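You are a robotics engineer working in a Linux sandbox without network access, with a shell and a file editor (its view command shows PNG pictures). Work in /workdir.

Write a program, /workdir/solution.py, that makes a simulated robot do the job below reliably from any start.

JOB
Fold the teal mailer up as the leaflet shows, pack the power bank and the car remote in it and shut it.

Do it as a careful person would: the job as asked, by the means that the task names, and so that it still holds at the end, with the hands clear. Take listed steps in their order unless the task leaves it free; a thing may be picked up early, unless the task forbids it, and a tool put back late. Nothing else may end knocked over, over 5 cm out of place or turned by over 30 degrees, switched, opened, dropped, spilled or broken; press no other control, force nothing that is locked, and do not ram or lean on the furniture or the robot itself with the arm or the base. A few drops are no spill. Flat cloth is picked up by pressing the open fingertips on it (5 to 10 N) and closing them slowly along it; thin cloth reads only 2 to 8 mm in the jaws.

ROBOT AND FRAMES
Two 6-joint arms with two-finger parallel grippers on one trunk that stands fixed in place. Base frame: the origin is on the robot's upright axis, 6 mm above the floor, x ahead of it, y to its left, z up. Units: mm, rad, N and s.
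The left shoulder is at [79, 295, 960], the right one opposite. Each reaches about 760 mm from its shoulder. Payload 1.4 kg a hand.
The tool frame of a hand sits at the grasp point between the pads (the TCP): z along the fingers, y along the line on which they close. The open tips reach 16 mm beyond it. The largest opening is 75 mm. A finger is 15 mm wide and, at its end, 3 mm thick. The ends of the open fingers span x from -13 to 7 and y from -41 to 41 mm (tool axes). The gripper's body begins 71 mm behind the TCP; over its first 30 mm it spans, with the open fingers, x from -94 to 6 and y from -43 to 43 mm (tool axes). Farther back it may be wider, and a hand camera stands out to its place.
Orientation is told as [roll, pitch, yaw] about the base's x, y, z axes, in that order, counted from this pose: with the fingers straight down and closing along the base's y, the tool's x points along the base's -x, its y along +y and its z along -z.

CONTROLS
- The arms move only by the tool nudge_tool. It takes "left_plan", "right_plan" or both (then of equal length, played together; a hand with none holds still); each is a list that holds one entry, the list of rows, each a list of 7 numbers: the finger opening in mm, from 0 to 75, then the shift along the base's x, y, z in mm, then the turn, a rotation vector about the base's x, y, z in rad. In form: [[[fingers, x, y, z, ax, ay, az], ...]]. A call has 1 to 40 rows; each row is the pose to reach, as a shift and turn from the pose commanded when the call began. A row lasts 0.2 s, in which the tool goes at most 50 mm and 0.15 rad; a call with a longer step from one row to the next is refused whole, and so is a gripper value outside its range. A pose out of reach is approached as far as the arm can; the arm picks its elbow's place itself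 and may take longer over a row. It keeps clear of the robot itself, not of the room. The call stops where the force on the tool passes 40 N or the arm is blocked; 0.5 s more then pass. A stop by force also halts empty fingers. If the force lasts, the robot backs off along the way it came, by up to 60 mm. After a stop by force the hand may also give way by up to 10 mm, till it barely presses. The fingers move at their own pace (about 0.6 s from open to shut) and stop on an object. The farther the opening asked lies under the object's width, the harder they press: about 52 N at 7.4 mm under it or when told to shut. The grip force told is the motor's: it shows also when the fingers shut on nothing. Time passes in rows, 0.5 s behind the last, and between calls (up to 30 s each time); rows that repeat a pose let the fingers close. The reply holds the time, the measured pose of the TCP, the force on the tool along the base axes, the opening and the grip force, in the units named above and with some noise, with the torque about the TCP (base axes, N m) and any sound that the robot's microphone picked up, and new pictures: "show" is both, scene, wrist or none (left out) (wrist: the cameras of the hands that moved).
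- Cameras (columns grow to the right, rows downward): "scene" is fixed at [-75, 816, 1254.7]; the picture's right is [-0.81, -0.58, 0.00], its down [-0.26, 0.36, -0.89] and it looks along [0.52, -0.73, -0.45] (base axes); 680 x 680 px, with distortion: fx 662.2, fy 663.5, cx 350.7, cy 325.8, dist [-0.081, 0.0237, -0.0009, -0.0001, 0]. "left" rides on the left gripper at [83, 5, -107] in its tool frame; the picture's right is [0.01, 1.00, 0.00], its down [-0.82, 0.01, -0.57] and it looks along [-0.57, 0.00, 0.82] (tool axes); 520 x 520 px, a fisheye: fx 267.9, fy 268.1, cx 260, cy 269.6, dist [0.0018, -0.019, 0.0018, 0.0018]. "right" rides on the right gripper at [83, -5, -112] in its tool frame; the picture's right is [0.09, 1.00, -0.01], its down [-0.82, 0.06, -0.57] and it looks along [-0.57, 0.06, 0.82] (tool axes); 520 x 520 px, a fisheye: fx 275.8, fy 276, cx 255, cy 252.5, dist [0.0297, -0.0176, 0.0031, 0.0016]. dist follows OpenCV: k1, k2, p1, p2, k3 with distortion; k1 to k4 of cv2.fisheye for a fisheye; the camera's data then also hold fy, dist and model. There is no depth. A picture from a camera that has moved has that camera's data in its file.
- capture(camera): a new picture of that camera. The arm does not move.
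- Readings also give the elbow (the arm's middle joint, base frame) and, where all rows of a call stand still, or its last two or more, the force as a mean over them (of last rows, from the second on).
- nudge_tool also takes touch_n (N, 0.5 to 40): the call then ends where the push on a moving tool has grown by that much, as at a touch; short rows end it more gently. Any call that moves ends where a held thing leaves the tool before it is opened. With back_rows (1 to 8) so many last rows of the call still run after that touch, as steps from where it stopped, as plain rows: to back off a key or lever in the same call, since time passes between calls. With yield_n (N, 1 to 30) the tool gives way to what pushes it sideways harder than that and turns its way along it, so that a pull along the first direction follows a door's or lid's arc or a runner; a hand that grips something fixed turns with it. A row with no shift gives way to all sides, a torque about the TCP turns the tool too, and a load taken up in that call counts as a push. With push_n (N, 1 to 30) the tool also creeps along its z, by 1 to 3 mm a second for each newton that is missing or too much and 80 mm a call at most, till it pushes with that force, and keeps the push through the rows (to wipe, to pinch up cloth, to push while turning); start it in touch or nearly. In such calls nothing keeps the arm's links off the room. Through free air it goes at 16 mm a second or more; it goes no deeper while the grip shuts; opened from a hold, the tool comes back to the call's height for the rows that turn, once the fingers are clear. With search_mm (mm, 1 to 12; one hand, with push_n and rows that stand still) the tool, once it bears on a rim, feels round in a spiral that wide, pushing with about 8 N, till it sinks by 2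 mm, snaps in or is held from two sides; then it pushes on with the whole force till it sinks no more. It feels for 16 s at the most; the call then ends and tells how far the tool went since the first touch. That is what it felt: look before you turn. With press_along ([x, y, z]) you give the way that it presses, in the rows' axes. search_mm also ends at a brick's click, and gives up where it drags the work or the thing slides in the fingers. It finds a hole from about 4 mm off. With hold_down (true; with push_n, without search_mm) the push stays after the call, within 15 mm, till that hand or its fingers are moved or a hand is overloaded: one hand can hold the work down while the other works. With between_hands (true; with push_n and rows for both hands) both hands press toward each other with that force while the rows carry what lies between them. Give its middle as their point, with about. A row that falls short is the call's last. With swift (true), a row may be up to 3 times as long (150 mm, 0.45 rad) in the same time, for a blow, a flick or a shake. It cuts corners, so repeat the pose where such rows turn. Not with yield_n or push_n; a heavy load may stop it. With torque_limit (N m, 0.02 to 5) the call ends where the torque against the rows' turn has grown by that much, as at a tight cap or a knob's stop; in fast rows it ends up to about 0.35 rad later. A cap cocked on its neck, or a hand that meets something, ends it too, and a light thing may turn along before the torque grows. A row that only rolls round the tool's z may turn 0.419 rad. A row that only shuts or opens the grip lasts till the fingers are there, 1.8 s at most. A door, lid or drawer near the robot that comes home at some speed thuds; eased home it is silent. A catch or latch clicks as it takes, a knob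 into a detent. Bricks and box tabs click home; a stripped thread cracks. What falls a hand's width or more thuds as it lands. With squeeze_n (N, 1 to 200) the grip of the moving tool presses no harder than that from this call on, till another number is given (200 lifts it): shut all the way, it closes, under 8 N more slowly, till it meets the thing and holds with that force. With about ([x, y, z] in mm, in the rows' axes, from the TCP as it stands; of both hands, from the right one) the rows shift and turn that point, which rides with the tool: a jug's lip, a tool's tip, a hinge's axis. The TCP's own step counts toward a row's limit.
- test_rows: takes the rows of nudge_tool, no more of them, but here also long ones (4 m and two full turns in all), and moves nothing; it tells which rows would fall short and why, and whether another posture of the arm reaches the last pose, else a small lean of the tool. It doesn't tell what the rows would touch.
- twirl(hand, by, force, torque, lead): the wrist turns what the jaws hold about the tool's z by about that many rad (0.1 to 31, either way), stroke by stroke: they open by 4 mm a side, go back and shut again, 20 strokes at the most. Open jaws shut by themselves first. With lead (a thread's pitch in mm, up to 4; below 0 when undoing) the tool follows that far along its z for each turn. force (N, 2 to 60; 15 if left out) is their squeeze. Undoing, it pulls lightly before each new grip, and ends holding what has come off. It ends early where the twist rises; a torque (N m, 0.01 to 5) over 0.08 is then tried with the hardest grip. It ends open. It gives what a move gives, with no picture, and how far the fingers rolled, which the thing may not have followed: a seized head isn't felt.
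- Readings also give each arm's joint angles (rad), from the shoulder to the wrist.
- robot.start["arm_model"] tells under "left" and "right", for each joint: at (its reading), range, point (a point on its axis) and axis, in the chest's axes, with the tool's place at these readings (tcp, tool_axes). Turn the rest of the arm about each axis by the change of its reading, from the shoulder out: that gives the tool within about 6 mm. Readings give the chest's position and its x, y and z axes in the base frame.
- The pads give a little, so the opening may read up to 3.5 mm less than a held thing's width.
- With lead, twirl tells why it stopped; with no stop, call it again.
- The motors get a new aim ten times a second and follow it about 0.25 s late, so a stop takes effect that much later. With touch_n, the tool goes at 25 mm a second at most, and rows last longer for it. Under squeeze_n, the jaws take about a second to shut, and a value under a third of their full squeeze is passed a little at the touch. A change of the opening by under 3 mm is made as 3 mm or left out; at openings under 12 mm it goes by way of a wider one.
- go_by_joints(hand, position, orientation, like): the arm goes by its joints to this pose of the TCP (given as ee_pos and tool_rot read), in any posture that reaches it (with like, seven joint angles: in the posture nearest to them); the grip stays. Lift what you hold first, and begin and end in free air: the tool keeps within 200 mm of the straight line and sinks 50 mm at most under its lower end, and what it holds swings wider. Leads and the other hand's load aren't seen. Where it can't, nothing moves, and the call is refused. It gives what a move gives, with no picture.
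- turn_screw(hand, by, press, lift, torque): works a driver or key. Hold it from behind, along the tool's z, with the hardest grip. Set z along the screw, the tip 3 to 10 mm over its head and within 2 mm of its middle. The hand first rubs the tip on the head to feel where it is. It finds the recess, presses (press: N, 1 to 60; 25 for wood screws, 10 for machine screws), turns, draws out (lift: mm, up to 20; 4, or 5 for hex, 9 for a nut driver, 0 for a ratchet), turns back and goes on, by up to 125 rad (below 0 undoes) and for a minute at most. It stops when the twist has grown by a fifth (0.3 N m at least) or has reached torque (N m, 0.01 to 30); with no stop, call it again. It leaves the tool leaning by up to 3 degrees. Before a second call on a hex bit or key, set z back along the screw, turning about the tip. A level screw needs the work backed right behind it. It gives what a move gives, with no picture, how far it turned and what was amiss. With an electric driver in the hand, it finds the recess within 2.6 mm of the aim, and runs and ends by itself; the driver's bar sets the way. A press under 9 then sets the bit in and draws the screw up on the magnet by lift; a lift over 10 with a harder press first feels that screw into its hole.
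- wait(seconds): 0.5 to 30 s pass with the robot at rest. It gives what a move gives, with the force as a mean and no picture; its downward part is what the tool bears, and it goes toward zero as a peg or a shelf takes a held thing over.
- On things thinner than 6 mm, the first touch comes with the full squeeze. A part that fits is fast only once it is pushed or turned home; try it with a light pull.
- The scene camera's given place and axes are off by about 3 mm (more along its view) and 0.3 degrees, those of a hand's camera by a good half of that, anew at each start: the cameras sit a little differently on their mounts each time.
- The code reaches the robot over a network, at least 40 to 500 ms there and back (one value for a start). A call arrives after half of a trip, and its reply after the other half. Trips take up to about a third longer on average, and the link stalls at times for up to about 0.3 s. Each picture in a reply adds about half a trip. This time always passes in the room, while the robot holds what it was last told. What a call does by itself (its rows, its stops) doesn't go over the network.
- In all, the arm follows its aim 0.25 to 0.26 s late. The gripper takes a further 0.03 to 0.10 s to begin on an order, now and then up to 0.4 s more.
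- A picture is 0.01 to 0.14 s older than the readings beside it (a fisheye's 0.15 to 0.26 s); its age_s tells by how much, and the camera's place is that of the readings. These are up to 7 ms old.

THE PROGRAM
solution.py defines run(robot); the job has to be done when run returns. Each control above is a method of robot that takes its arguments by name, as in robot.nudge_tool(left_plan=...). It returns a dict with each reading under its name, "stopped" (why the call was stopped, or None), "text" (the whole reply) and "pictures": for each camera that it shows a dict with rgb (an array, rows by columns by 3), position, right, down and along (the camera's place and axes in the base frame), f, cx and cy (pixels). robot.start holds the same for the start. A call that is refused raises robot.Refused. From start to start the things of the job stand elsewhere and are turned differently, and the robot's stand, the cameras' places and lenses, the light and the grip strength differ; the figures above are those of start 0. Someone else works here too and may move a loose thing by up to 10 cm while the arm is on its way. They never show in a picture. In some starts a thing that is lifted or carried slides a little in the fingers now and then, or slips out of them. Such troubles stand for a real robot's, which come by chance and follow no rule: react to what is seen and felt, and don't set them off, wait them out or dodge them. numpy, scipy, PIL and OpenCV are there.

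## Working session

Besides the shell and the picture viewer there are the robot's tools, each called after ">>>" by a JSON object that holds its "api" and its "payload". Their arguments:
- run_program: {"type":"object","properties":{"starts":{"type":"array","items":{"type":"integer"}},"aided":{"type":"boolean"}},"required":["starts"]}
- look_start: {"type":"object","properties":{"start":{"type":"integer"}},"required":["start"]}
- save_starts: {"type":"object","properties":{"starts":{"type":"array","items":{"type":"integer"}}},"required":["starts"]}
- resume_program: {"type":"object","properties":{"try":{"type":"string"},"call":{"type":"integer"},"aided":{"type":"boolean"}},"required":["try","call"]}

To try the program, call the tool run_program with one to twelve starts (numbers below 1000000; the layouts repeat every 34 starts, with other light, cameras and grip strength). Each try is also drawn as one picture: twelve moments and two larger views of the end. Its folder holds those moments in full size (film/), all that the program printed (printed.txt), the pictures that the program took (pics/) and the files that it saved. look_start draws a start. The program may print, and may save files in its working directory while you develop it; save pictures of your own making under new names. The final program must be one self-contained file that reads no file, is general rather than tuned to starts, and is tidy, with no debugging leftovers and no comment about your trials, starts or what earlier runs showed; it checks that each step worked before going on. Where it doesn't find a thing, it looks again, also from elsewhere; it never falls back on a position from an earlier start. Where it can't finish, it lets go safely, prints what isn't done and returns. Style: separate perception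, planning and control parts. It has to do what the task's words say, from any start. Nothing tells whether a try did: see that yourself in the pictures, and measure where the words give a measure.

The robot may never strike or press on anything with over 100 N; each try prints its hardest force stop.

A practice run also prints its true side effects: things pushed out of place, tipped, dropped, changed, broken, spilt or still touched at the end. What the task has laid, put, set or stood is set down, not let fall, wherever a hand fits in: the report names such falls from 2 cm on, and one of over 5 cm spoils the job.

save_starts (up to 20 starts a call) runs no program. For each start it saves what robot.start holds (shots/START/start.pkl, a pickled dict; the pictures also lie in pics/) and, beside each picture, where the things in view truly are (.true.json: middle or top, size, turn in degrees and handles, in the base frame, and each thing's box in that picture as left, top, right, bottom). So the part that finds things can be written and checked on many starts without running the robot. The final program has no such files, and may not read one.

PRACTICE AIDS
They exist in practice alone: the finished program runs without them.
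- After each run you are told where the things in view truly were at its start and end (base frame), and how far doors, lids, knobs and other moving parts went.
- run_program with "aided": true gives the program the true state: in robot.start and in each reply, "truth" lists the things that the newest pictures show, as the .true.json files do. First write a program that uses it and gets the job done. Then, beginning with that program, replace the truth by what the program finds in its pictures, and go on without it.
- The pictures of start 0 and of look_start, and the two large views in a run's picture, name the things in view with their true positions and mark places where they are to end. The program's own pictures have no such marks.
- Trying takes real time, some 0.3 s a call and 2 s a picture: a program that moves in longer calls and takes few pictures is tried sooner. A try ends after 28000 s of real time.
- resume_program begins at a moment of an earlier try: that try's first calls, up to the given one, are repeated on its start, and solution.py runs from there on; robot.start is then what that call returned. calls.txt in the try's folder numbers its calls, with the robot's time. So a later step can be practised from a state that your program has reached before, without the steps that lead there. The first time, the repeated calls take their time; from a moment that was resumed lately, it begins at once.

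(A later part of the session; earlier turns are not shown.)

```bash
cd /workdir && cat dev/ctl.py dev/dbg.py dev/steps.py dev/mock.py show.sh
```

```text
from collections import namedtuple

import cv2
import numpy as np

LEFT, RIGHT = 'left', 'right'
HANDS = (LEFT, RIGHT)


# ---------------------------------------------------------------- geometry

def rotation(vector):
    return cv2.Rodrigues(np.asarray(vector, float))[0]


def rotvec(matrix):
    axis = np.array([matrix[2, 1] - matrix[1, 2], matrix[0, 2] - matrix[2, 0], matrix[1, 0] - matrix[0, 1]]) / 2
    sine, cosine = np.linalg.norm(axis), (np.trace(matrix) - 1) / 2
    if cosine < -0.99:
        return cv2.Rodrigues(np.ascontiguousarray(matrix))[0].ravel()
    return axis * (np.arctan2(sine, cosine) / sine if sine > 1e-9 else 1.0)


def rx(degrees):
    return rotation([np.radians(degrees), 0, 0])


def ry(degrees):
    return rotation([0, np.radians(degrees), 0])


def rz(degrees):
    return rotation([0, 0, np.radians(degrees)])


def sin(degrees):
    return np.sin(np.radians(degrees))


def cos(degrees):
    return np.cos(np.radians(degrees))


def wrap(degrees, period=360):
    return (degrees + period / 2) % period - period / 2


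def pose(turn=np.eye(3), place=(0, 0, 0)):
    matrix = np.eye(4)
    matrix[:3, :3], matrix[:3, 3] = turn, place
    return matrix


def inverse(matrix):
    return pose(matrix[:3, :3].T, -matrix[:3, :3].T @ matrix[:3, 3])


def apply(matrix, points):
    return np.asarray(points, float) @ matrix[:3, :3].T + matrix[:3, 3]


def difference(to, start):
    """Shift and rotation vector, in the common axes, that lead from one pose to another."""
    return np.r_[to[:3, 3] - start[:3, 3], rotvec(to[:3, :3] @ start[:3, :3].T)]


def displaced(start, step):
    return pose(rotation(step[3:]) @ start[:3, :3], start[:3, 3] + step[:3])


def leaning(azimuth, lean=0, spin=0):
    """Tool axes of a hand that leans toward an azimuth; without spin its camera is on that side."""
    return rz(azimuth) @ ry(lean) @ rz(spin) @ np.diag([1.0, -1.0, -1.0])


# ---------------------------------------------------------------- control

class Halted(Exception):
    """A move could not be planned or did not run to its end."""


Way = namedtuple('Way', 'pose opening force', defaults=(None, None))


class Arm:
    """Kinematics of one arm, with the joint offsets that separate its true pose from the one it reads."""

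    JOINTS = [0, 1, 3, 4, 5, 6]
    STIFFNESS = np.array([400, 400, 400, 14, 14, 10]) * 1e3

    def __init__(self, model, chest):
        self.zero = np.array(model['at'])[self.JOINTS]
        self.limits = np.array(model['range'])[self.JOINTS]
        self.points = np.array(model['point'])[self.JOINTS] + chest
        axes = np.array(model['axis'])[self.JOINTS]
        self.axes = axes / np.linalg.norm(axes, axis=1, keepdims=True)
        u, _, v = np.linalg.svd(np.array(model['tool_axes']).T)
        self.tool = pose(u @ v, np.array(model['tcp']) + chest)
        self.errors = np.zeros(9)

    def deviation(self, joints, errors=None):
        """True minus read joint angles: six offsets, and the sag of the three joints that carry the weight."""
        errors = self.errors if errors is None else errors
        upper, fore, hand = np.cumsum(joints[1:4])
        levers = np.sin([upper, fore - 0.24, hand]) * [1, 0.8, 0.3 * np.sin(joints[4])]
        return errors[:6] + np.r_[0, errors[6:] * np.cumsum(levers[::-1])[::-1] * [0.5, 1, 3], 0, 0]

    def forward(self, joints):
        """Tool pose and Jacobian."""
        link, points, axes = np.eye(4), [], []
        for point, axis, angle in zip(self.points, self.axes, joints - self.zero):
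            points.append(apply(link, point))
            axes.append(link[:3, :3] @ axis)
            turn = rotation(axis * angle)
            link = link @ pose(turn, point - turn @ point)
        tool, axes = link @ self.tool, np.array(axes)
        return tool, np.vstack([np.cross(axes, tool[:3, 3] - points).T, axes.T])

    def solve(self, goal, joints):
        """Joint angles for a pose, or None."""
        weight = np.array([1, 1, 1, 200, 200, 200.0])
        for _ in range(50):
            tool, jacobian = self.forward(joints)
            error, jacobian = difference(goal, tool) * weight, jacobian * weight[:, None]
            if np.linalg.norm(error) < 0.03:
                return joints
            step = np.linalg.solve(jacobian.T @ jacobian + 10 * np.eye(6), jacobian.T @ error)
            joints = np.clip(joints + step * min(1, 0.4 / np.abs(step).max()), *(self.limits + [-0.15, 0.15]).T)
        return None

    def true_pose(self, read, joints):
        exact = self.solve(read, joints)
        return self.forward((joints if exact is None else exact) + self.deviation(joints))[0]

    def command(self, way, joints, margin=0.0):
        """The pose to order, and its joint angles, so that the tool truly stands there and exerts the force."""
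        true = self.solve(way.pose, joints + self.deviation(joints))
        if true is not None:
            joints = true - self.deviation(true - self.deviation(true))
            if way.force is not None:
                joints = joints + self.forward(true)[1][:3].T @ way.force / self.STIFFNESS
            if (joints > self.limits[:, 0] + margin).all() and (joints < self.limits[:, 1] - margin).all():
                return self.forward(joints)[0], joints
        raise Halted('out of reach: %s %s' % (way.pose[:3, 3].round(), joints.round(2)))


class Rig:
    """Moves the hands along ways given as true poses in the base frame."""

    def __init__(self, robot, model=None):
        self.robot, self.reply = robot, robot.start
        chest = np.array([0, 0, round(robot.start['chest position'][2])])
        self.arms = {hand: Arm((model or robot.start['arm_model'])[hand], chest) for hand in HANDS}
        self.ordered = {hand: self.read_pose(hand) for hand in HANDS}
        self.jaws = {hand: min(75.0, self.opening(hand)) for hand in HANDS}

    def read_pose(self, hand):
        roll, pitch, yaw = np.degrees(self.reply[hand + '_tool_rot'])
        return pose(rz(yaw) @ ry(pitch) @ rx(roll) @ leaning(180), self.reply[hand + '_ee_pos'])

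    def joints(self, hand):
        return np.array(self.reply[hand + '_joint angles'])[Arm.JOINTS]

    def true_pose(self, hand):
        return self.arms[hand].true_pose(self.read_pose(hand), self.joints(hand))

    def opening(self, hand):
        return max(0.0, self.reply[hand + '_opening'])

    def reaches(self, hand, ways, margin=0.05):
        joints = np.array([0.5 if hand == LEFT else -0.5, 0.8, 1.3, 0.8, 1.57, 0])
        try:
            for way in ways:
                joints = self.arms[hand].command(way, joints, margin)[1]
        except Halted:
            return False
        return True

    def rows(self, plans, speed, turn):
        """Poses and openings, row by row; the hands pass their n-th ways together."""
        rows = {hand: [(self.ordered[hand], self.jaws[hand])] for hand in plans}
        joints = {hand: self.joints(hand) for hand in plans}
        for index in range(max(map(len, plans.values()))):
            legs, count = {}, 1
            for hand, ways in plans.items():
                way, (start, opening) = ways[min(index, len(ways) - 1)], rows[hand][-1]
                goal, joints[hand] = self.arms[hand].command(way, joints[hand])
                step = difference(goal, start)
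                legs[hand] = start, step, opening, 0 if way.opening is None else way.opening - opening
                count = max(count, np.linalg.norm(step[:3]) / speed, np.linalg.norm(step[3:]) / turn)
            for part in np.linspace(0, 1, int(np.ceil(count)) + 1)[1:]:
                for hand, (start, step, opening, wider) in legs.items():
                    rows[hand].append((displaced(start, step * part), np.clip(opening + wider * part, 0, 75)))
        return {hand: rows[hand][1:] for hand in plans}

    def run(self, plans, speed=30, turn=0.12, dwell=0, **options):
        """Follow a list of ways for each hand, at `speed` mm and `turn` rad a row, then stand for `dwell` rows."""
        rows = {hand: some + some[-1:] * dwell for hand, some in self.rows(plans, speed, turn).items()}
        for first in range(0, max(map(len, rows.values())), 40):
            part = {hand: some[first:first + 40] for hand, some in rows.items()}
            orders = {hand + '_plan': [[[float(opening), *difference(goal, self.ordered[hand]).tolist()]
                                        for goal, opening in some]] for hand, some in part.items()}
            self.reply = self.robot.nudge_tool(**orders, **options)
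            trouble = self.reply['stopped'] or next(
                (key + ' ' + str(told) for key, told in self.reply.items() if 'out of reach' in key), None)
            for hand, some in part.items():
                self.ordered[hand], self.jaws[hand] = some[-1]
                if trouble:
                    self.ordered[hand] = self.read_pose(hand)
            if trouble:
                raise Halted(trouble)

    def move(self, hand, *ways, **options):
        self.run({hand: ways}, **options)


def tip(y=0.0, x=1.7):
    """A point on the end of the fingers, in the tool frame."""
    return np.array([x, y, 16.0])


class Frame:
    """The mailer's axes for planning; with side -1 they are mirrored in x and the hands change places."""

    def __init__(self, place, side=1):
        self.place, self.side = place, side
        self.left, self.right = HANDS[::side]
        self.axes = place[:3, :3] @ np.diag([side, 1, 1])

    def way(self, point, turn, on=tip(), opening=None, force=None):
        """The way that puts the tool's point `on` at `point`."""
        tcp = self.axes @ (np.asarray(point, float) - turn @ on) + self.place[:3, 3]
        return Way(pose(self.axes @ turn @ np.diag([1, self.side, 1]), tcp), opening,
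                   None if force is None else self.axes @ np.asarray(force, float))

    def locate(self, tool, on=tip()):
        return self.axes.T @ (apply(tool, on * [1, self.side, 1]) - self.place[:3, 3])
from ctl import *
import pickle, glob, os, cam
np.set_printoptions(suppress=True,linewidth=200)
def readlog(d):
    o=[]
    with open(d+'/log.pkl','rb') as f:
        while 1:
            try:o.append(pickle.load(f))
            except EOFError: return o
def short(k): return ''.join(w[0] for w in k.split())
class DRig(Rig):
    def __init__(s,robot):
        start=int(os.getcwd().split('start')[-1]); d,Tt=cam.load(start)
        super().__init__(robot,d['arm_model']); s.f=open('log.txt','w'); s.n=0; s.ang={}; s.quiet=False
        s.z=np.mean(Tt['teal mailer']['foot_top_z']); s.m=Tt['teal mailer']; s.start=start
        if robot.start['time']>0:
            for f in sorted(glob.glob('/workdir/runs/*/state.pkl'))[::-1]:
                m=[e for e in pickle.load(open(f,'rb')) if e[0]==s.key()]
                if m: _,s.ordered,s.jaws,s.n=m[0]; break
            else: s.say('NO STATE')
        s.states=[]; nt=robot.nudge_tool
        class R:
            def nudge_tool(_,**k): s.n+=1; return nt(**k)
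            def __getattr__(_,k): return getattr(robot,k)
        s.robot=R(); s.see(s.reply)
    def key(s): return [s.reply[k] for k in ('left_ee_pos','right_ee_pos','left_tool_rot','right_tool_rot')]
    def say(s,*a): print(*a,file=s.f,flush=True)
    def see(s,r):
        for t in r.get('truth',[]):
            if t['name']=='teal mailer': s.m=t
            if 'now' in t: s.ang[short(t['name'][12:])]=t['now']
    def place(s): return pose(rz(s.m['yaw']),[*s.m['centre'][:2],s.z])
    def snap(s,*cs):
        for c in cs: s.n+=1; s.see(s.robot.capture(camera=c))
    def run(s,plans,tag=None,**k):
        try: super().run(plans,**k)
        finally:
            s.see(s.reply); s.states.append((s.key(),dict(s.ordered),dict(s.jaws),s.n)); pickle.dump(s.states,open('state.pkl','wb'))
            if tag:
                A=s.place()[:3,:3].T; r=s.reply; old=getattr(s,'old',{}); ch={k:v for k,v in s.ang.items() if abs(v-old.get(k,0))>1.5}; s.old={**old,**ch}
                s.say(s.n,tag,*['%s e%s F%s o%.0f/%.0f'%(h[0],(A@(apply(s.true_pose(h),tip())-apply(w[-1].pose,tip()))).round().astype(int),(A@r[h+'_force']).round().astype(int),r[h+'_opening'],r[h+'_grip_force']) for h,w in plans.items()],'|%d %d %d y%d t%d|'%(*s.m['centre'],s.m['yaw'],s.m['tilt']),*['%s=%.0f'%kv for kv in ch.items()],*[f'{k}:{v}' for k,v in r.items() if k!='text' and ('sound' in k or 'heard' in k or 'click' in str(v)[:200])])
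from ctl import *
DOWN=np.array([0,0,-1.]); UP=-DOWN
def home(g,h):
    s=1 if h==LEFT else -1
    return Way(pose(leaning(180),[330,s*340,g.z+190]))
def drag(g,goal,yaw):
    hub=np.array([0,15,0.]); B=Frame(pose(place=[0,0,g.z]))
    for k in range(8):
        M=g.place(); now=np.degrees(np.arctan2(M[1,0],M[0,0]))
        a=apply(M,hub)*[1,1,0]; d=(np.r_[goal,0]+rz(yaw)@hub)-a; t=wrap(yaw-now)
        if abs(t)<5 and np.linalg.norm(d)<15: return
        t=np.clip(t/.8,-60,60); d=d/.8; d*=min(1,80/np.linalg.norm(d))
        P={}
        for h,s in zip(HANDS,(1,-1)):
            R=leaning(s*135,25); on=tip(0,7)
            ps=[a+d*u+rz(t*(u-.5))@[0,s*88,0] for u in np.linspace(0,1,7)]
            vs=np.gradient(ps,axis=0); vs/=np.linalg.norm(vs,axis=1,keepdims=True)+1
            P[h]=[B.way(ps[0]+UP*40,R,on,0),B.way(ps[0]+UP*8,R,on)],[B.way(ps[0],R,on,force=DOWN*11)]+[B.way(p,R,on,force=DOWN*11+v*4.5) for p,v in zip(ps,vs)],[B.way(ps[-1],R,on,force=DOWN*5),B.way(ps[-1]+UP*10,R,on),B.way(ps[-1]+UP*40,R,on)]
        for i,v in enumerate((30,8,10)): g.run({h:P[h][i] for h in HANDS},speed=v,tag='drag' if i==1 else None)
def scoop(g,F,h,edge,out,side,roll=30,lean=5,press=18,sq=7,H=4,r0=-3,turn=.1,tag=None):
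    """edge: point on the free edge; out: azimuth away from the blank; side: azimuth of the camera"""
    o=rz(out)@[1,0,0]; ax=np.cross(o,UP); V=lambda a:rotation(ax*np.radians(a))@leaning(side,lean)
    sa=-np.sign(V(0)[:,1]@o); mid=np.array(edge,float)-o*31; C=tip(0,7)
    g.move(h,F.way(mid+UP*40,V(r0),C,75),F.way(mid+UP*8,V(r0),C))
    g.move(h,F.way(mid,V(r0),C),F.way(mid,V(r0),C,force=DOWN*press),speed=4)
    f=DOWN*press-o*H
    g.move(h,F.way(mid,V(r0),C,35,force=f),squeeze_n=sq,dwell=4,tag=tag)
    A=tip(sa*(g.opening(h)/2+3),7); p=mid+V(r0)@(A-C)
    g.move(h,*[F.way(p,V(a),A,force=f) for a in np.linspace(r0,roll,7)[1:]],turn=turn,tag='  roll')
    g.move(h,F.way(p+UP*3,V(roll),A,75),squeeze_n=200,dwell=2)
    g.move(h,F.way(p+UP*50,V(roll),A),F.way(p+UP*60,V(0),A),tag='  up')
def flatten(g,F,h,p):
    R=leaning(180,5); p=np.array(p,float)
    g.move(h,F.way(p+UP*60,R,opening=0),F.way(p+UP*30,R),F.way(p,R),F.way(p,R),F.way(p,R),F.way(p+UP*40,R),speed=15)
"""python dev/mock.py START [x y yaw]: kinematic dry run of solution.py"""
import sys,os,runpy; sys.path.insert(0,'/workdir/dev')
from ctl import *
import cam
from scipy.spatial.transform import Rotation as Rot
class Mock:
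    class Refused(Exception): pass
    def __init__(s,n,at=None):
        d,T=cam.load(n); s.start=dict(d); 
        if at: T['teal mailer']['centre'][:2]=at[:2]; T['teal mailer']['yaw']=at[2]
        s.start['truth']=list(T.values()); s.r=dict(s.start); s.g=Rig(s); s.q={h:s.g.joints(h) for h in HANDS}; s.P=dict(s.g.ordered); s.trace=[]
    def nudge_tool(s,**k):
        s.r=r=dict(s.r); r['stopped']=None; A=dict(s.P); hs=[h for h in HANDS if h+'_plan' in k]
        for i in range(len(k[hs[0]+'_plan'][0])):
            for h in hs:
                row=k[h+'_plan'][0][i]; G=displaced(A[h],np.array(row[1:])); d=difference(G,s.P[h])
                assert np.linalg.norm(d[:3])<=50 and np.linalg.norm(d[3:])<=.15 and 0<=row[0]<=75
                q=s.g.arms[h].solve(G,s.q[h]); L=s.g.arms[h].limits
                if q is None or (q<L[:,0]).any() or (q>L[:,1]).any(): print('MOCK: row out of reach',h,G[:3,3].round(),q if q is None else q.round(2))
                if q is not None: s.q[h]=q
                s.P[h]=G; r[h+'_ee_pos']=G[:3,3].tolist(); r[h+'_tool_rot']=Rot.from_matrix(G[:3,:3]@leaning(180).T).as_euler('xyz').tolist()
                r[h+'_joint angles']=np.insert(s.q[h],2,0).tolist(); r[h+'_opening']=max(row[0],62) if k.get('squeeze_n',200)<15 and row[0]>20 else row[0]
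            r['time']+=.2; s.trace.append((dict(s.P),{h:r[h+'_opening'] for h in HANDS},dict(s.q)))
        r['time']+=.7; return r
    def capture(s,camera): return dict(s.r)
    def wait(s,seconds): return dict(s.r)
    def test_rows(s,**k): return dict(text='')
if __name__=='__main__':
    n=int(sys.argv[1]); os.makedirs('/tmp/mock_start%d'%n,exist_ok=True); os.chdir('/tmp/mock_start%d'%n)
    m=Mock(n,list(map(float,sys.argv[2:]))); runpy.run_path('/workdir/solution.py')['run'](m)
    print('mock ok, %.0f s'%m.r['time'],[l.strip() for l in open('log.txt') if 'HALT' in l])
#!/usr/bin/env bash
# show.sh [cols size glob]
d=$(ls -d /workdir/runs/* | tail -1); cut -c1-260 $d/log.txt | sed 's/  */ /g; s/\[ /[/g; s/ \]/]/g'
f=$(ls $d/pics/*${3}*.png 2>/dev/null| grep -v /000_); [ -n "$f" ] && python3 /workdir/dev/mont.py ${1:-3} ${2:-450} $f; true
```

```bash
cd /workdir && cat dev/see.py; cat dev/cam.py
```

```text
from ctl import *
from scipy.ndimage import map_coordinates
from scipy.optimize import least_squares

# ---------------------------------------------------------------- the mailer's shape
# Mailer frame: origin in the middle of the floor's thickness, x to the box's right, y toward the lid.

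CARD = 3.0
WALL = 58.0
FRONT, BACK, SIDE = -52.5, 52.5, 88.3
LID, TUCK, TUCK_END, SIDE_END = 110.5, 212.3, 263.5, 210.3

Panel = namedtuple('Panel', 'parent point axis outline')


def panels():
    """Each panel's parent, crease and outline in the flat blank."""
    def whole(half):
        return half + [(-x, y) for x, y in half[::-1]]

    found = {
        'floor': (None, (0, 0), (1, 0), whole([(SIDE, FRONT), (SIDE, BACK)])),
        'front': ('floor', (0, FRONT), (-1, 0), whole([(7, -103), (10, -110), (85, -110), (85, FRONT)])),
        'back': ('floor', (0, BACK), (1, 0), whole([(85, BACK), (85, LID)])),
        'lid': ('back', (0, LID), (1, 0), whole([(77.5, LID), (77.5, TUCK)])),
        'tuck': ('lid', (0, TUCK), (1, 0), whole([(73, TUCK), (73, 243), (71.5, 251), (67, 257), (61, 261.5), (53, 263)])),
    }
    for name, s in ((LEFT, -1), (RIGHT, 1)):
        for part, parent, crease, outline in (
                ('front ear', 'front', 85, [(85, -108), (110, -107), (135, -92), (135, -58), (132, -55.5), (85, -55.5)]),
                ('back ear', 'back', 85, [(85, 55.5), (132, 55.5), (135, 58), (135, 92), (110, 107), (85, 108)]),
                ('outer', 'floor', SIDE, [(SIDE, -54), (146.3, -54), (146.3, 54), (SIDE, 54)]),
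                ('top', name + ' outer', 146.3, [(146.3, -50), (153.2, -50), (153.2, 50), (146.3, 50)]),
                ('inner', name + ' top', 153.2, [(153.2, -50), (210, -47), (210, 47), (153.2, 50)]),
                ('wing', 'lid', 77.5, [(77.5, 113), (92, 118), (106, 128), (118, 141), (127, 155), (127, 189), (77.5, 207)])):
            found[name + ' ' + part] = (parent, (s * crease, 0), (0, -s), [(s * x, y) for x, y in outline][::s])
    return {name: Panel(parent, np.r_[point, 0.0], np.r_[axis, 0.0], np.c_[outline, np.zeros(len(outline))])
            for name, (parent, point, axis, outline) in found.items()}


def rim(outline, step, inset=0.0):
    """Points along an outline, with their outward normals."""
    points, normals = [], []
    for a, b in zip(outline, np.roll(outline, -1, axis=0)):
        length = np.linalg.norm(b - a)
        along = (b - a) / length
        if length > 3 * inset:
            for distance in np.linspace(inset, length - inset, int(length / step) + 2):
                points.append(a + along * distance)
                normals.append([along[1], -along[0], 0])
    return np.array(points), np.array(normals)


PANELS = panels()
CONTOURS = {name: rim(panel.outline, 15)[0] for name, panel in PANELS.items()}
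EDGES = {name: rim(panel.outline, 5, 2.5) for name, panel in PANELS.items()}


def unfold(angles):
    """Where each panel lies in the mailer frame, for crease angles in degrees."""
    placed = {None: np.eye(4)}
    for name, panel in PANELS.items():
        turn = rotation(panel.axis * np.radians(angles.get(name, 0)))
        placed[name] = placed[panel.parent] @ pose(turn, panel.point - turn @ panel.point)
    return placed


# ---------------------------------------------------------------- perception

class NotSeen(Exception):
    """The pictures do not show what was looked for."""


def gripper_parts(opening):
    """Corner points of the convex parts of a hand, in its tool frame."""
    finger = np.array([(7, 0, 16), (-4, 0, 16), (7, 3, 16), (-4, 3, 16), (7, 0, -53), (7, 21, -53), (7, 20, -41),
                       (-55, 0, -31), (-55, 14, -31), (-55, 21, -53)], float) + [0, opening / 2, 0]
    body = np.array([(x, y, z) for x in (-98, 8) for y in (-62, 62) for z in (-42, -100)], float)
    return [finger, finger * [1, -1, 1], body]


class View:
    """A hand camera's picture, with what is known about the hand when it was taken."""

    def __init__(self, picture, hand, read, joints, opening):
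        self.hand, self.joints, self.lens = hand, joints, picture
        u, _, v = np.linalg.svd(np.array([picture['right'], picture['down'], picture['along']]).T)
        self.mount = inverse(read) @ pose(u @ v, picture['position'])
        self.rgb = cv2.GaussianBlur(picture['rgb'].astype(np.float32), (0, 0), 0.7)
        red, green, blue = np.moveaxis(self.rgb, 2, 0)
        self.strength = np.clip(green - red, 0, None)
        self.teal = ((green - red) / (green + red + 10) > 0.15) & (blue < 1.25 * green + 3) & (blue > 0.7 * green)
        self.clear = self.unhidden(opening)

    def project(self, points):
        """Pixels of points given in the camera's axes."""
        radius = np.maximum(np.hypot(points[..., 0], points[..., 1]), 1e-9)
        angle = np.arctan2(radius, points[..., 2])
        scale = angle * np.polyval([*self.lens['dist'][::-1], 1], np.minimum(angle, 1.3) ** 2) / radius
        return points[..., :2] * scale[..., None] * [self.lens['f'], self.lens['fy']] + [self.lens['cx'], self.lens['cy']]

    def unhidden(self, opening):
        """Mask of the pixels that show neither the hand itself nor the lens's rim."""
        mask = np.zeros(self.teal.shape, np.uint8)
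        cv2.circle(mask, (int(self.lens['cx']), int(self.lens['cy'])), int(1.03 * self.lens['f']), 1, -1)
        for part in gripper_parts(opening):
            blend = np.linspace(0, 1, 6)[:, None, None, None]
            filled = (part[:, None] * blend + part[None] * (1 - blend)).reshape(-1, 3)
            pixels = self.project(apply(inverse(self.mount), filled))
            cv2.fillConvexPoly(mask, cv2.convexHull(pixels.astype(np.int32)), 0)
        return cv2.erode(mask, np.ones((13, 13), np.uint8), borderValue=0) > 0

    @staticmethod
    def sample(image, pixels, order=0):
        return map_coordinates(image, [pixels[..., 1], pixels[..., 0]], order=order)

    def silhouette(self, camera, placed, names=PANELS):
        """Mask of the panels, seen by a camera whose pose is given in the mailer frame."""
        mask = np.zeros(self.teal.shape, np.uint8)
        for name in names:
            pixels = self.project(apply(inverse(camera) @ placed[name], CONTOURS[name]))
            cv2.fillPoly(mask, [np.round(pixels * 8).astype(np.int32)], 1, shift=3)
        return mask > 0

    def match_edges(self, camera, angles, reach, names=PANELS):
        """For each panel: its points on the silhouette, the pixels where the teal ends near them, and the normals there."""
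        placed, matches = unfold(angles), {}
        covered = self.silhouette(camera, placed)
        steps = np.arange(-reach - 2.5, reach + 2.51, 0.25)
        for name in names:
            seen = inverse(camera) @ placed[name]
            points, outward = EDGES[name]
            points = points + [0, 0, np.sign(inverse(seen)[2, 3]) * CARD / 2]
            pixels = self.project(apply(seen, points))
            along = self.project(apply(seen, points + np.cross([0, 0, 1], outward))) - pixels
            normals = along[:, ::-1] * [1, -1] / (np.linalg.norm(along, axis=1, keepdims=True) + 1e-9)
            normals *= np.sign(((self.project(apply(seen, points + outward)) - pixels) * normals).sum(1))[:, None]
            line = pixels[:, None] + normals[:, None] * steps[:, None]
            strength, teal, clear = self.sample(self.strength, line, 1), self.sample(self.teal, line), self.sample(self.clear, line)
            drop = (strength[:, 8:-12] - strength[:, 12:-8]) * (teal & clear)[:, :-20] * (~teal & clear)[:, 20:]
            best = (drop * np.exp(-0.5 * (steps[10:-10] / reach) ** 2)).argmax(1)
            beyond = pixels[:, None] + normals[:, None] * np.array([6, 9, 12])[:, None]
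            good = (drop[np.arange(len(best)), best] > 3) & ~self.sample(covered, beyond).any(1) & self.sample(self.clear, pixels)
            matches[name] = points[good], (pixels + normals * steps[10:-10][best, None])[good], normals[good]
        return matches

    def edge_errors(self, camera, angles, matches):
        placed, seen = unfold(angles), inverse(camera)
        return np.concatenate([((self.project(apply(seen @ placed[name], points)) - pixels) * normals).sum(1)
                               for name, (points, pixels, normals) in matches.items()])

    def ground(self, camera, grid):
        """Pixels of a grid of points, for a camera posed in the same frame."""
        return self.project(apply(inverse(camera), grid))


def robust_step(errors, size, prior, scale):
    """One Gauss-Newton step from zero under a Cauchy loss; gives the step, its information matrix and the residuals."""
    base = errors(np.zeros(size))
    if len(base) < 25:
        raise NotSeen('the outline of the mailer is not in view')
    deviation, pull = prior
    jacobian = np.array([(errors(np.eye(size)[k] * deviation * 1e-3) - base) * 1e3 for k in range(size)]).T
    step = np.zeros(size)
    for _ in range(8):
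        weighted = jacobian.T / (1 + ((base + jacobian @ step) / scale) ** 2) / (2 * scale) ** 2
        information = weighted @ jacobian + np.eye(size)
        step = np.linalg.solve(information, pull / deviation - weighted @ base)
    return step * deviation, information / np.outer(deviation, deviation), base + jacobian @ step


def locate_camera(view, camera, angles, reaches):
    """The camera's pose in the mailer frame, fitted to the outline, and its covariance."""
    prior = np.array([30, 30, 30, 0.1, 0.1, 0.1]), 0
    for reach in reaches:
        matches = view.match_edges(camera, angles, reach)
        step, information, residuals = robust_step(
            lambda change: view.edge_errors(displaced(camera, change), angles, matches), 6, prior, 0.2 * reach)
        camera = displaced(camera, step)
    view.stat = len(residuals), np.median(np.abs(residuals))
    if len(residuals) < 80 or np.median(np.abs(residuals)) > 0.7:
        raise NotSeen('the outline of the mailer does not fit')
    return camera, np.linalg.inv(information)


def find_blank(view, camera, height):
    """Rough place of the flat blank, by matching its shape to the teal seen on the table's plane."""
    cell, half = 5, 60
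    xs, ys = np.arange(-150, 1000, cell), np.arange(-700, 700, cell)
    pixels = view.ground(camera, np.stack(np.meshgrid(xs, ys, [height]), -1)[:, :, 0])
    evidence = (view.sample(view.clear, pixels) * (2.0 * view.sample(view.teal, pixels) - 1)).astype(np.float32)
    best = (0, None)
    for yaw in range(0, 360, 4):
        shape = np.zeros((2 * half + 1,) * 2, np.float32)
        for panel in PANELS.values():
            cv2.fillPoly(shape, [np.round((panel.outline @ rz(yaw).T)[:, :2] / cell + half).astype(np.int32)], 1)
        _, score, _, (column, row) = cv2.minMaxLoc(cv2.matchTemplate(evidence, shape / shape.sum(), cv2.TM_CCORR))
        if score > best[0]:
            best = score, pose(rz(yaw), [xs[column + half], ys[row + half], height])
    if best[0] < 0.35:
        raise NotSeen('no flat teal mailer is in view')
    return best[1]


class Calibration:
    """Joint offsets, camera mounts, the table's height and the blank's places, adjusted to all sightings so far."""

    SPREAD = np.array([0.05] * 6 + [0.02] * 3 + [2, 2, 4] + [0.004] * 3)
    SLACK = np.diag([0.4] * 3 + [0.002] * 3) ** 2

    def __init__(self, arms, height):
        self.arms, self.height = arms, height
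        self.errors = {hand: np.zeros(len(self.SPREAD)) for hand in HANDS}
        self.places, self.sightings = [], []

    def camera(self, view, errors=None):
        errors = self.errors[view.hand] if errors is None else errors
        tool = self.arms[view.hand].forward(view.joints + self.arms[view.hand].deviation(view.joints, errors[:9]))[0]
        return tool @ view.mount @ pose(rotation(errors[12:]), errors[9:12])

    def place(self, planar, height=None):
        return pose(rz(planar[2]), [planar[0], planar[1], self.height if height is None else height])

    def add(self, view, camera, covariance):
        """Take in a camera pose measured against the blank at its latest place."""
        weight = np.linalg.cholesky(np.linalg.inv(covariance + self.SLACK)).T
        self.sightings.append((view, camera, weight, len(self.places) - 1))
        count = len(self.SPREAD)

        def split(values):
            errors = dict(zip(HANDS, values[:2 * count].reshape(2, -1) * self.SPREAD))
            return errors, values[2 * count], values[2 * count + 1:].reshape(-1, 3)

        def misfit(values):
            errors, height, places = split(values)
            return np.concatenate([values[:2 * count]] + [
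                weight @ difference(inverse(self.place(places[index], height)) @ self.camera(view, errors[view.hand]), camera)
                for view, camera, weight, index in self.sightings])

        start = np.concatenate([self.errors[hand] / self.SPREAD for hand in HANDS] + [[self.height], *self.places])
        solved = least_squares(misfit, start, loss='soft_l1', f_scale=2, x_scale='jac', max_nfev=12)
        self.errors, self.height, places = split(solved.x)
        self.places = list(places)
        for hand in HANDS:
            self.arms[hand].errors = self.errors[hand][:9]
import numpy as np, cv2, json, pickle
def project(pic,P):
    P=np.asarray(P,float); d=P-np.asarray(pic['position'])
    x=d@np.asarray(pic['right']); y=d@np.asarray(pic['down']); z=d@np.asarray(pic['along'])
    k=pic['dist']
    if pic['model']=='fisheye':
        r=np.hypot(x,y); t=np.arctan2(r,z); t2=t*t
        s=t*(1+t2*(k[0]+t2*(k[1]+t2*(k[2]+t2*k[3]))))/np.maximum(r,1e-9)
        u=x*s; v=y*s
    else:
        z=np.maximum(z,1e-6);a=x/z;b=y/z;r2=a*a+b*b
        g=1+r2*(k[0]+r2*(k[1]+r2*k[4]))
        u=a*g+2*k[2]*a*b+k[3]*(r2+2*a*a); v=b*g+k[2]*(r2+2*b*b)+2*k[3]*a*b
    return np.stack([u*pic['f']+pic['cx'],v*pic['fy']+pic['cy']],-1)
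def load(s):
    T={}
    for c in ('scene','left','right'):
        for t in json.load(open(f'/workdir/shots/{s}/pics/000_{c}.true.json'))['things']: T[t['name']]=t
    return pickle.load(open(f'/workdir/shots/{s}/start.pkl','rb')),T
def rect(pic,c,yaw,z,xr=(-240,240),yr=(-140,290),res=0.4):
    X,Y=np.meshgrid(np.arange(xr[0],xr[1],res),np.arange(yr[1],yr[0],-res))
    ca,sa=np.cos(yaw),np.sin(yaw)
    P=np.stack([c[0]+ca*X-sa*Y,c[1]+sa*X+ca*Y,np.full_like(X,z)],-1)
    uv=project(pic,P).astype(np.float32)
    return cv2.remap(pic['rgb'],uv[...,0],uv[...,1],cv2.INTER_CUBIC)
def ray(pic,uv):
    K=np.array([[pic['f'],0,pic['cx']],[0,pic['fy'],pic['cy']],[0,0,1.]]); uv=np.array(uv,float).reshape(-1,1,2)
    n=(cv2.fisheye.undistortPoints if pic['model']=='fisheye' else cv2.undistortPoints)(uv,K,np.array(pic['dist'],float))[:,0]
    return np.c_[n,np.ones(len(n))]@np.array([pic['right'],pic['down'],pic['along']])
def atz(pic,uv,z):
    d=ray(pic,uv); return pic['position']+d*((z-pic['position'][2])/d[:,2:])
```

View /workdir/start0/pics/000_scene.png

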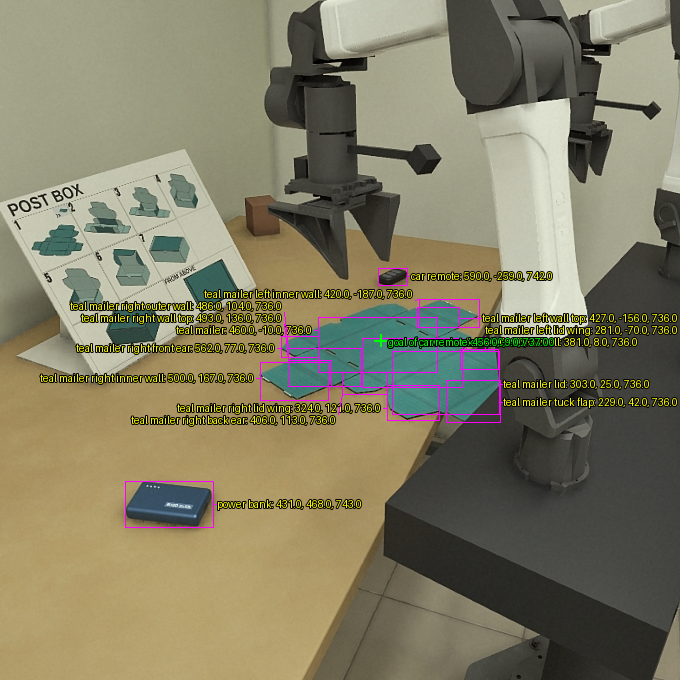

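>>> {"api": "run_program", "payload": {"starts": [27,0], "aided": true}}

```text
start 27: the program ran to its end; ended at 79 s after 57 calls; force stops 0; side effects: none; picture: runs/027_start27/film.png
truly, at the start (base frame, mm): teal mailer middle [452.0, -17.0, 734.0], turned -91.0 degrees; power bank middle [521.0, 287.0, 740.0], turned -98.0 degrees; teal mailer inside top [456.0, -17.0, 735.0], turned -91.0 degrees; car remote middle [495.0, -349.0, 741.0], turned -1.0 degrees; teal mailer left front ear middle [373.0, 91.0, 734.0], turned to -0.0 degrees (shut 90.0, open 0.0); teal mailer front wall middle [371.0, -17.0, 734.0], turned to 0.0 degrees (shut 90.0, open 0.0); teal mailer left outer wall middle [453.0, 100.0, 734.0], turned to -0.0 degrees (shut 90.0, open 0.0); teal mailer left wall top middle [454.0, 132.0, 734.0], turned to 0.0 degrees (shut 90.0, open 0.0); teal mailer right front ear middle [371.0, -124.0, 734.0], turned to -0.0 degrees (shut 90.0, open 0.0); teal mailer left inner wall middle [454.0, 164.0, 734.0], turned to 0.0 degrees (shut 90.0, open 0.0); teal mailer right outer wall middle [451.0, -135.0, 734.0], turned to -0.0 degrees (shut 90.0, open 0.0); teal mailer right wall top middle [451.0, -167.0, 734.0], turned to 0.0 degrees (shut 90.0, open 0.0); teal mailer right inner wall middle [450.0, -199.0, 734.0], turned to 0.0 degrees (shut 90.0, open 0.0); teal mailer left back ear middle [533.0, 90.0, 734.0], turned to 0.0 degrees (shut 90.0, open 0.0); teal mailer back wall middle [534.0, -18.0, 734.0], turned to -0.0 degrees (shut 90.0, open 0.0); teal mailer right back ear middle [531.0, -126.0, 734.0], turned to 0.0 degrees (shut 90.0, open 0.0)
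truly, at the end (base frame, mm): teal mailer middle [452.0, -17.0, 734.0], turned -91.0 degrees; power bank middle [521.0, 287.0, 740.0], turned -98.0 degrees; teal mailer inside top [456.0, -17.0, 735.0], turned -91.0 degrees; car remote middle [495.0, -349.0, 741.0], turned -1.0 degrees; teal mailer right inner wall middle [450.0, -199.0, 734.0], turned to 0.0 degrees (shut 90.0, open 0.0); teal mailer left inner wall middle [454.0, 164.0, 734.0], turned to 0.0 degrees (shut 90.0, open 0.0); teal mailer right wall top middle [451.0, -167.0, 734.0], turned to 0.0 degrees (shut 90.0, open 0.0); teal mailer right front ear middle [371.0, -124.0, 734.0], turned to -0.0 degrees (shut 90.0, open 0.0); teal mailer left wall top middle [454.0, 132.0, 734.0], turned to 0.0 degrees (shut 90.0, open 0.0); teal mailer right outer wall middle [451.0, -135.0, 734.0], turned to -0.0 degrees (shut 90.0, open 0.0); teal mailer left front ear middle [373.0, 91.0, 734.0], turned to -0.0 degrees (shut 90.0, open 0.0); teal mailer left outer wall middle [453.0, 100.0, 734.0], turned to -0.0 degrees (shut 90.0, open 0.0); teal mailer right back ear middle [531.0, -126.0, 734.0], turned to 0.0 degrees (shut 90.0, open 0.0); teal mailer front wall middle [371.0, -17.0, 734.0], turned to 0.0 degrees (shut 90.0, open 0.0); teal mailer left back ear middle [533.0, 90.0, 734.0], turned to 0.0 degrees (shut 90.0, open 0.0)
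truly, parts that move: teal mailer left front ear turns from 90 (shut) to 0 (open) degrees: -0 at the start, -0 to -0 on the way, -0 at the end; teal mailer front wall turns from 90 (shut) to 0 (open) degrees: 0 at the start, 0 to 0 on the way, 0 at the end; teal mailer left outer wall turns from 90 (shut) to 0 (open) degrees: -0 at the start, -0 to -0 on the way, -0 at the end; teal mailer left wall top turns from 90 (shut) to 0 (open) degrees: 0 at the start, 0 to 0 on the way, 0 at the end; teal mailer right front ear turns from 90 (shut) to 0 (open) degrees: -0 at the start, -0 to -0 on the way, -0 at the end; teal mailer left inner wall turns from 90 (shut) to 0 (open) degrees: 0 at the start, 0 to 0 on the way, 0 at the end; teal mailer right outer wall turns from 90 (shut) to 0 (open) degrees: -0 at the start, -0 to -0 on the way, -0 at the end; teal mailer right wall top turns from 90 (shut) to 0 (open) degrees: 0 at the start, 0 to 0 on the way, 0 at the end

start 0: the program ran to its end; ended at 91 s after 57 calls; force stops 0; side effects: none; picture: runs/027_start0/film.png
truly, at the start (base frame, mm): teal mailer middle [460.0, -10.0, 736.0], turned 77.0 degrees; power bank middle [431.0, 468.0, 743.0], turned -153.0 degrees; teal mailer inside top [456.0, -9.0, 737.0], turned 77.0 degrees; car remote middle [590.0, -259.0, 742.0], turned 85.0 degrees; teal mailer right lid wing middle [324.0, 121.0, 736.0], turned to 0.0 degrees (shut 90.0, open 0.0); teal mailer right back ear middle [406.0, 113.0, 736.0], turned to 0.0 degrees (shut 90.0, open 0.0); teal mailer right inner wall middle [500.0, 167.0, 736.0], turned to 0.0 degrees (shut 90.0, open 0.0); teal mailer right wall top middle [493.0, 136.0, 736.0], turned to 0.0 degrees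 (shut 90.0, open 0.0); teal mailer right outer wall middle [486.0, 104.0, 736.0], turned to -0.0 degrees (shut 90.0, open 0.0); teal mailer lid middle [303.0, 25.0, 736.0], turned to -0.0 degrees (shut 90.0, open 0.0); teal mailer tuck flap middle [229.0, 42.0, 736.0], turned to -0.0 degrees (shut 90.0, open 0.0); teal mailer back wall middle [381.0, 8.0, 736.0], turned to -0.0 degrees (shut 90.0, open 0.0); teal mailer right front ear middle [562.0, 77.0, 736.0], turned to -0.0 degrees (shut 90.0, open 0.0); teal mailer left inner wall middle [420.0, -187.0, 736.0], turned to 0.0 degrees (shut 90.0, open 0.0); teal mailer left lid wing middle [281.0, -70.0, 736.0], turned to 0.0 degrees (shut 90.0, open 0.0); teal mailer left wall top middle [427.0, -156.0, 736.0], turned to 0.0 degrees (shut 90.0, open 0.0)
truly, at the end (base frame, mm): teal mailer middle [460.0, -10.0, 736.0], turned 77.0 degrees; power bank middle [431.0, 468.0, 743.0], turned -153.0 degrees; teal mailer inside top [456.0, -9.0, 737.0], turned 77.0 degrees; car remote middle [590.0, -259.0, 742.0], turned 85.0 degrees; teal mailer left inner wall middle [420.0, -187.0, 736.0], turned to 0.0 degrees (shut 90.0, open 0.0); teal mailer right lid wing middle [324.0, 121.0, 736.0], turned to 0.0 degrees (shut 90.0, open 0.0); teal mailer left wall top middle [427.0, -156.0, 736.0], turned to 0.0 degrees (shut 90.0, open 0.0); teal mailer right back ear middle [406.0, 113.0, 736.0], turned to 0.0 degrees (shut 90.0, open 0.0); teal mailer left back ear middle [358.0, -98.0, 736.0], turned to 0.0 degrees (shut 90.0, open 0.0); teal mailer left outer wall middle [434.0, -125.0, 736.0], turned to -0.0 degrees (shut 90.0, open 0.0); teal mailer right inner wall middle [500.0, 167.0, 736.0], turned to 0.0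 degrees (shut 90.0, open 0.0); teal mailer left lid wing middle [281.0, -70.0, 736.0], turned to 0.0 degrees (shut 90.0, open 0.0); teal mailer right wall top middle [493.0, 136.0, 736.0], turned to 0.0 degrees (shut 90.0, open 0.0); teal mailer left front ear middle [515.0, -133.0, 736.0], turned to -0.0 degrees (shut 90.0, open 0.0); teal mailer right outer wall middle [486.0, 104.0, 736.0], turned to -0.0 degrees (shut 90.0, open 0.0); teal mailer tuck flap middle [229.0, 42.0, 736.0], turned to -0.0 degrees (shut 90.0, open 0.0)
truly, parts that move: teal mailer right lid wing turns from 90 (shut) to 0 (open) degrees: 0 at the start, 0 to 0 on the way, 0 at the end; teal mailer right back ear turns from 90 (shut) to 0 (open) degrees: 0 at the start, 0 to 0 on the way, 0 at the end; teal mailer right inner wall turns from 90 (shut) to 0 (open) degrees: 0 at the start, 0 to 0 on the way, 0 at the end; teal mailer right wall top turns from 90 (shut) to 0 (open) degrees: 0 at the start, 0 to 0 on the way, 0 at the end; teal mailer right outer wall turns from 90 (shut) to 0 (open) degrees: -0 at the start, -0 to -0 on the way, -0 at the end; teal mailer lid turns from 90 (shut) to 0 (open) degrees: -0 at the start, -0 to -0 on the way, -0 at the end; teal mailer tuck flap turns from 90 (shut) to 0 (open) degrees: -0 at the start, -0 to -0 on the way, -0 at the end; teal mailer back wall turns from 90 (shut) to 0 (open) degrees: -0 at the start, -0 to -0 on the way, -0 at the end
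```

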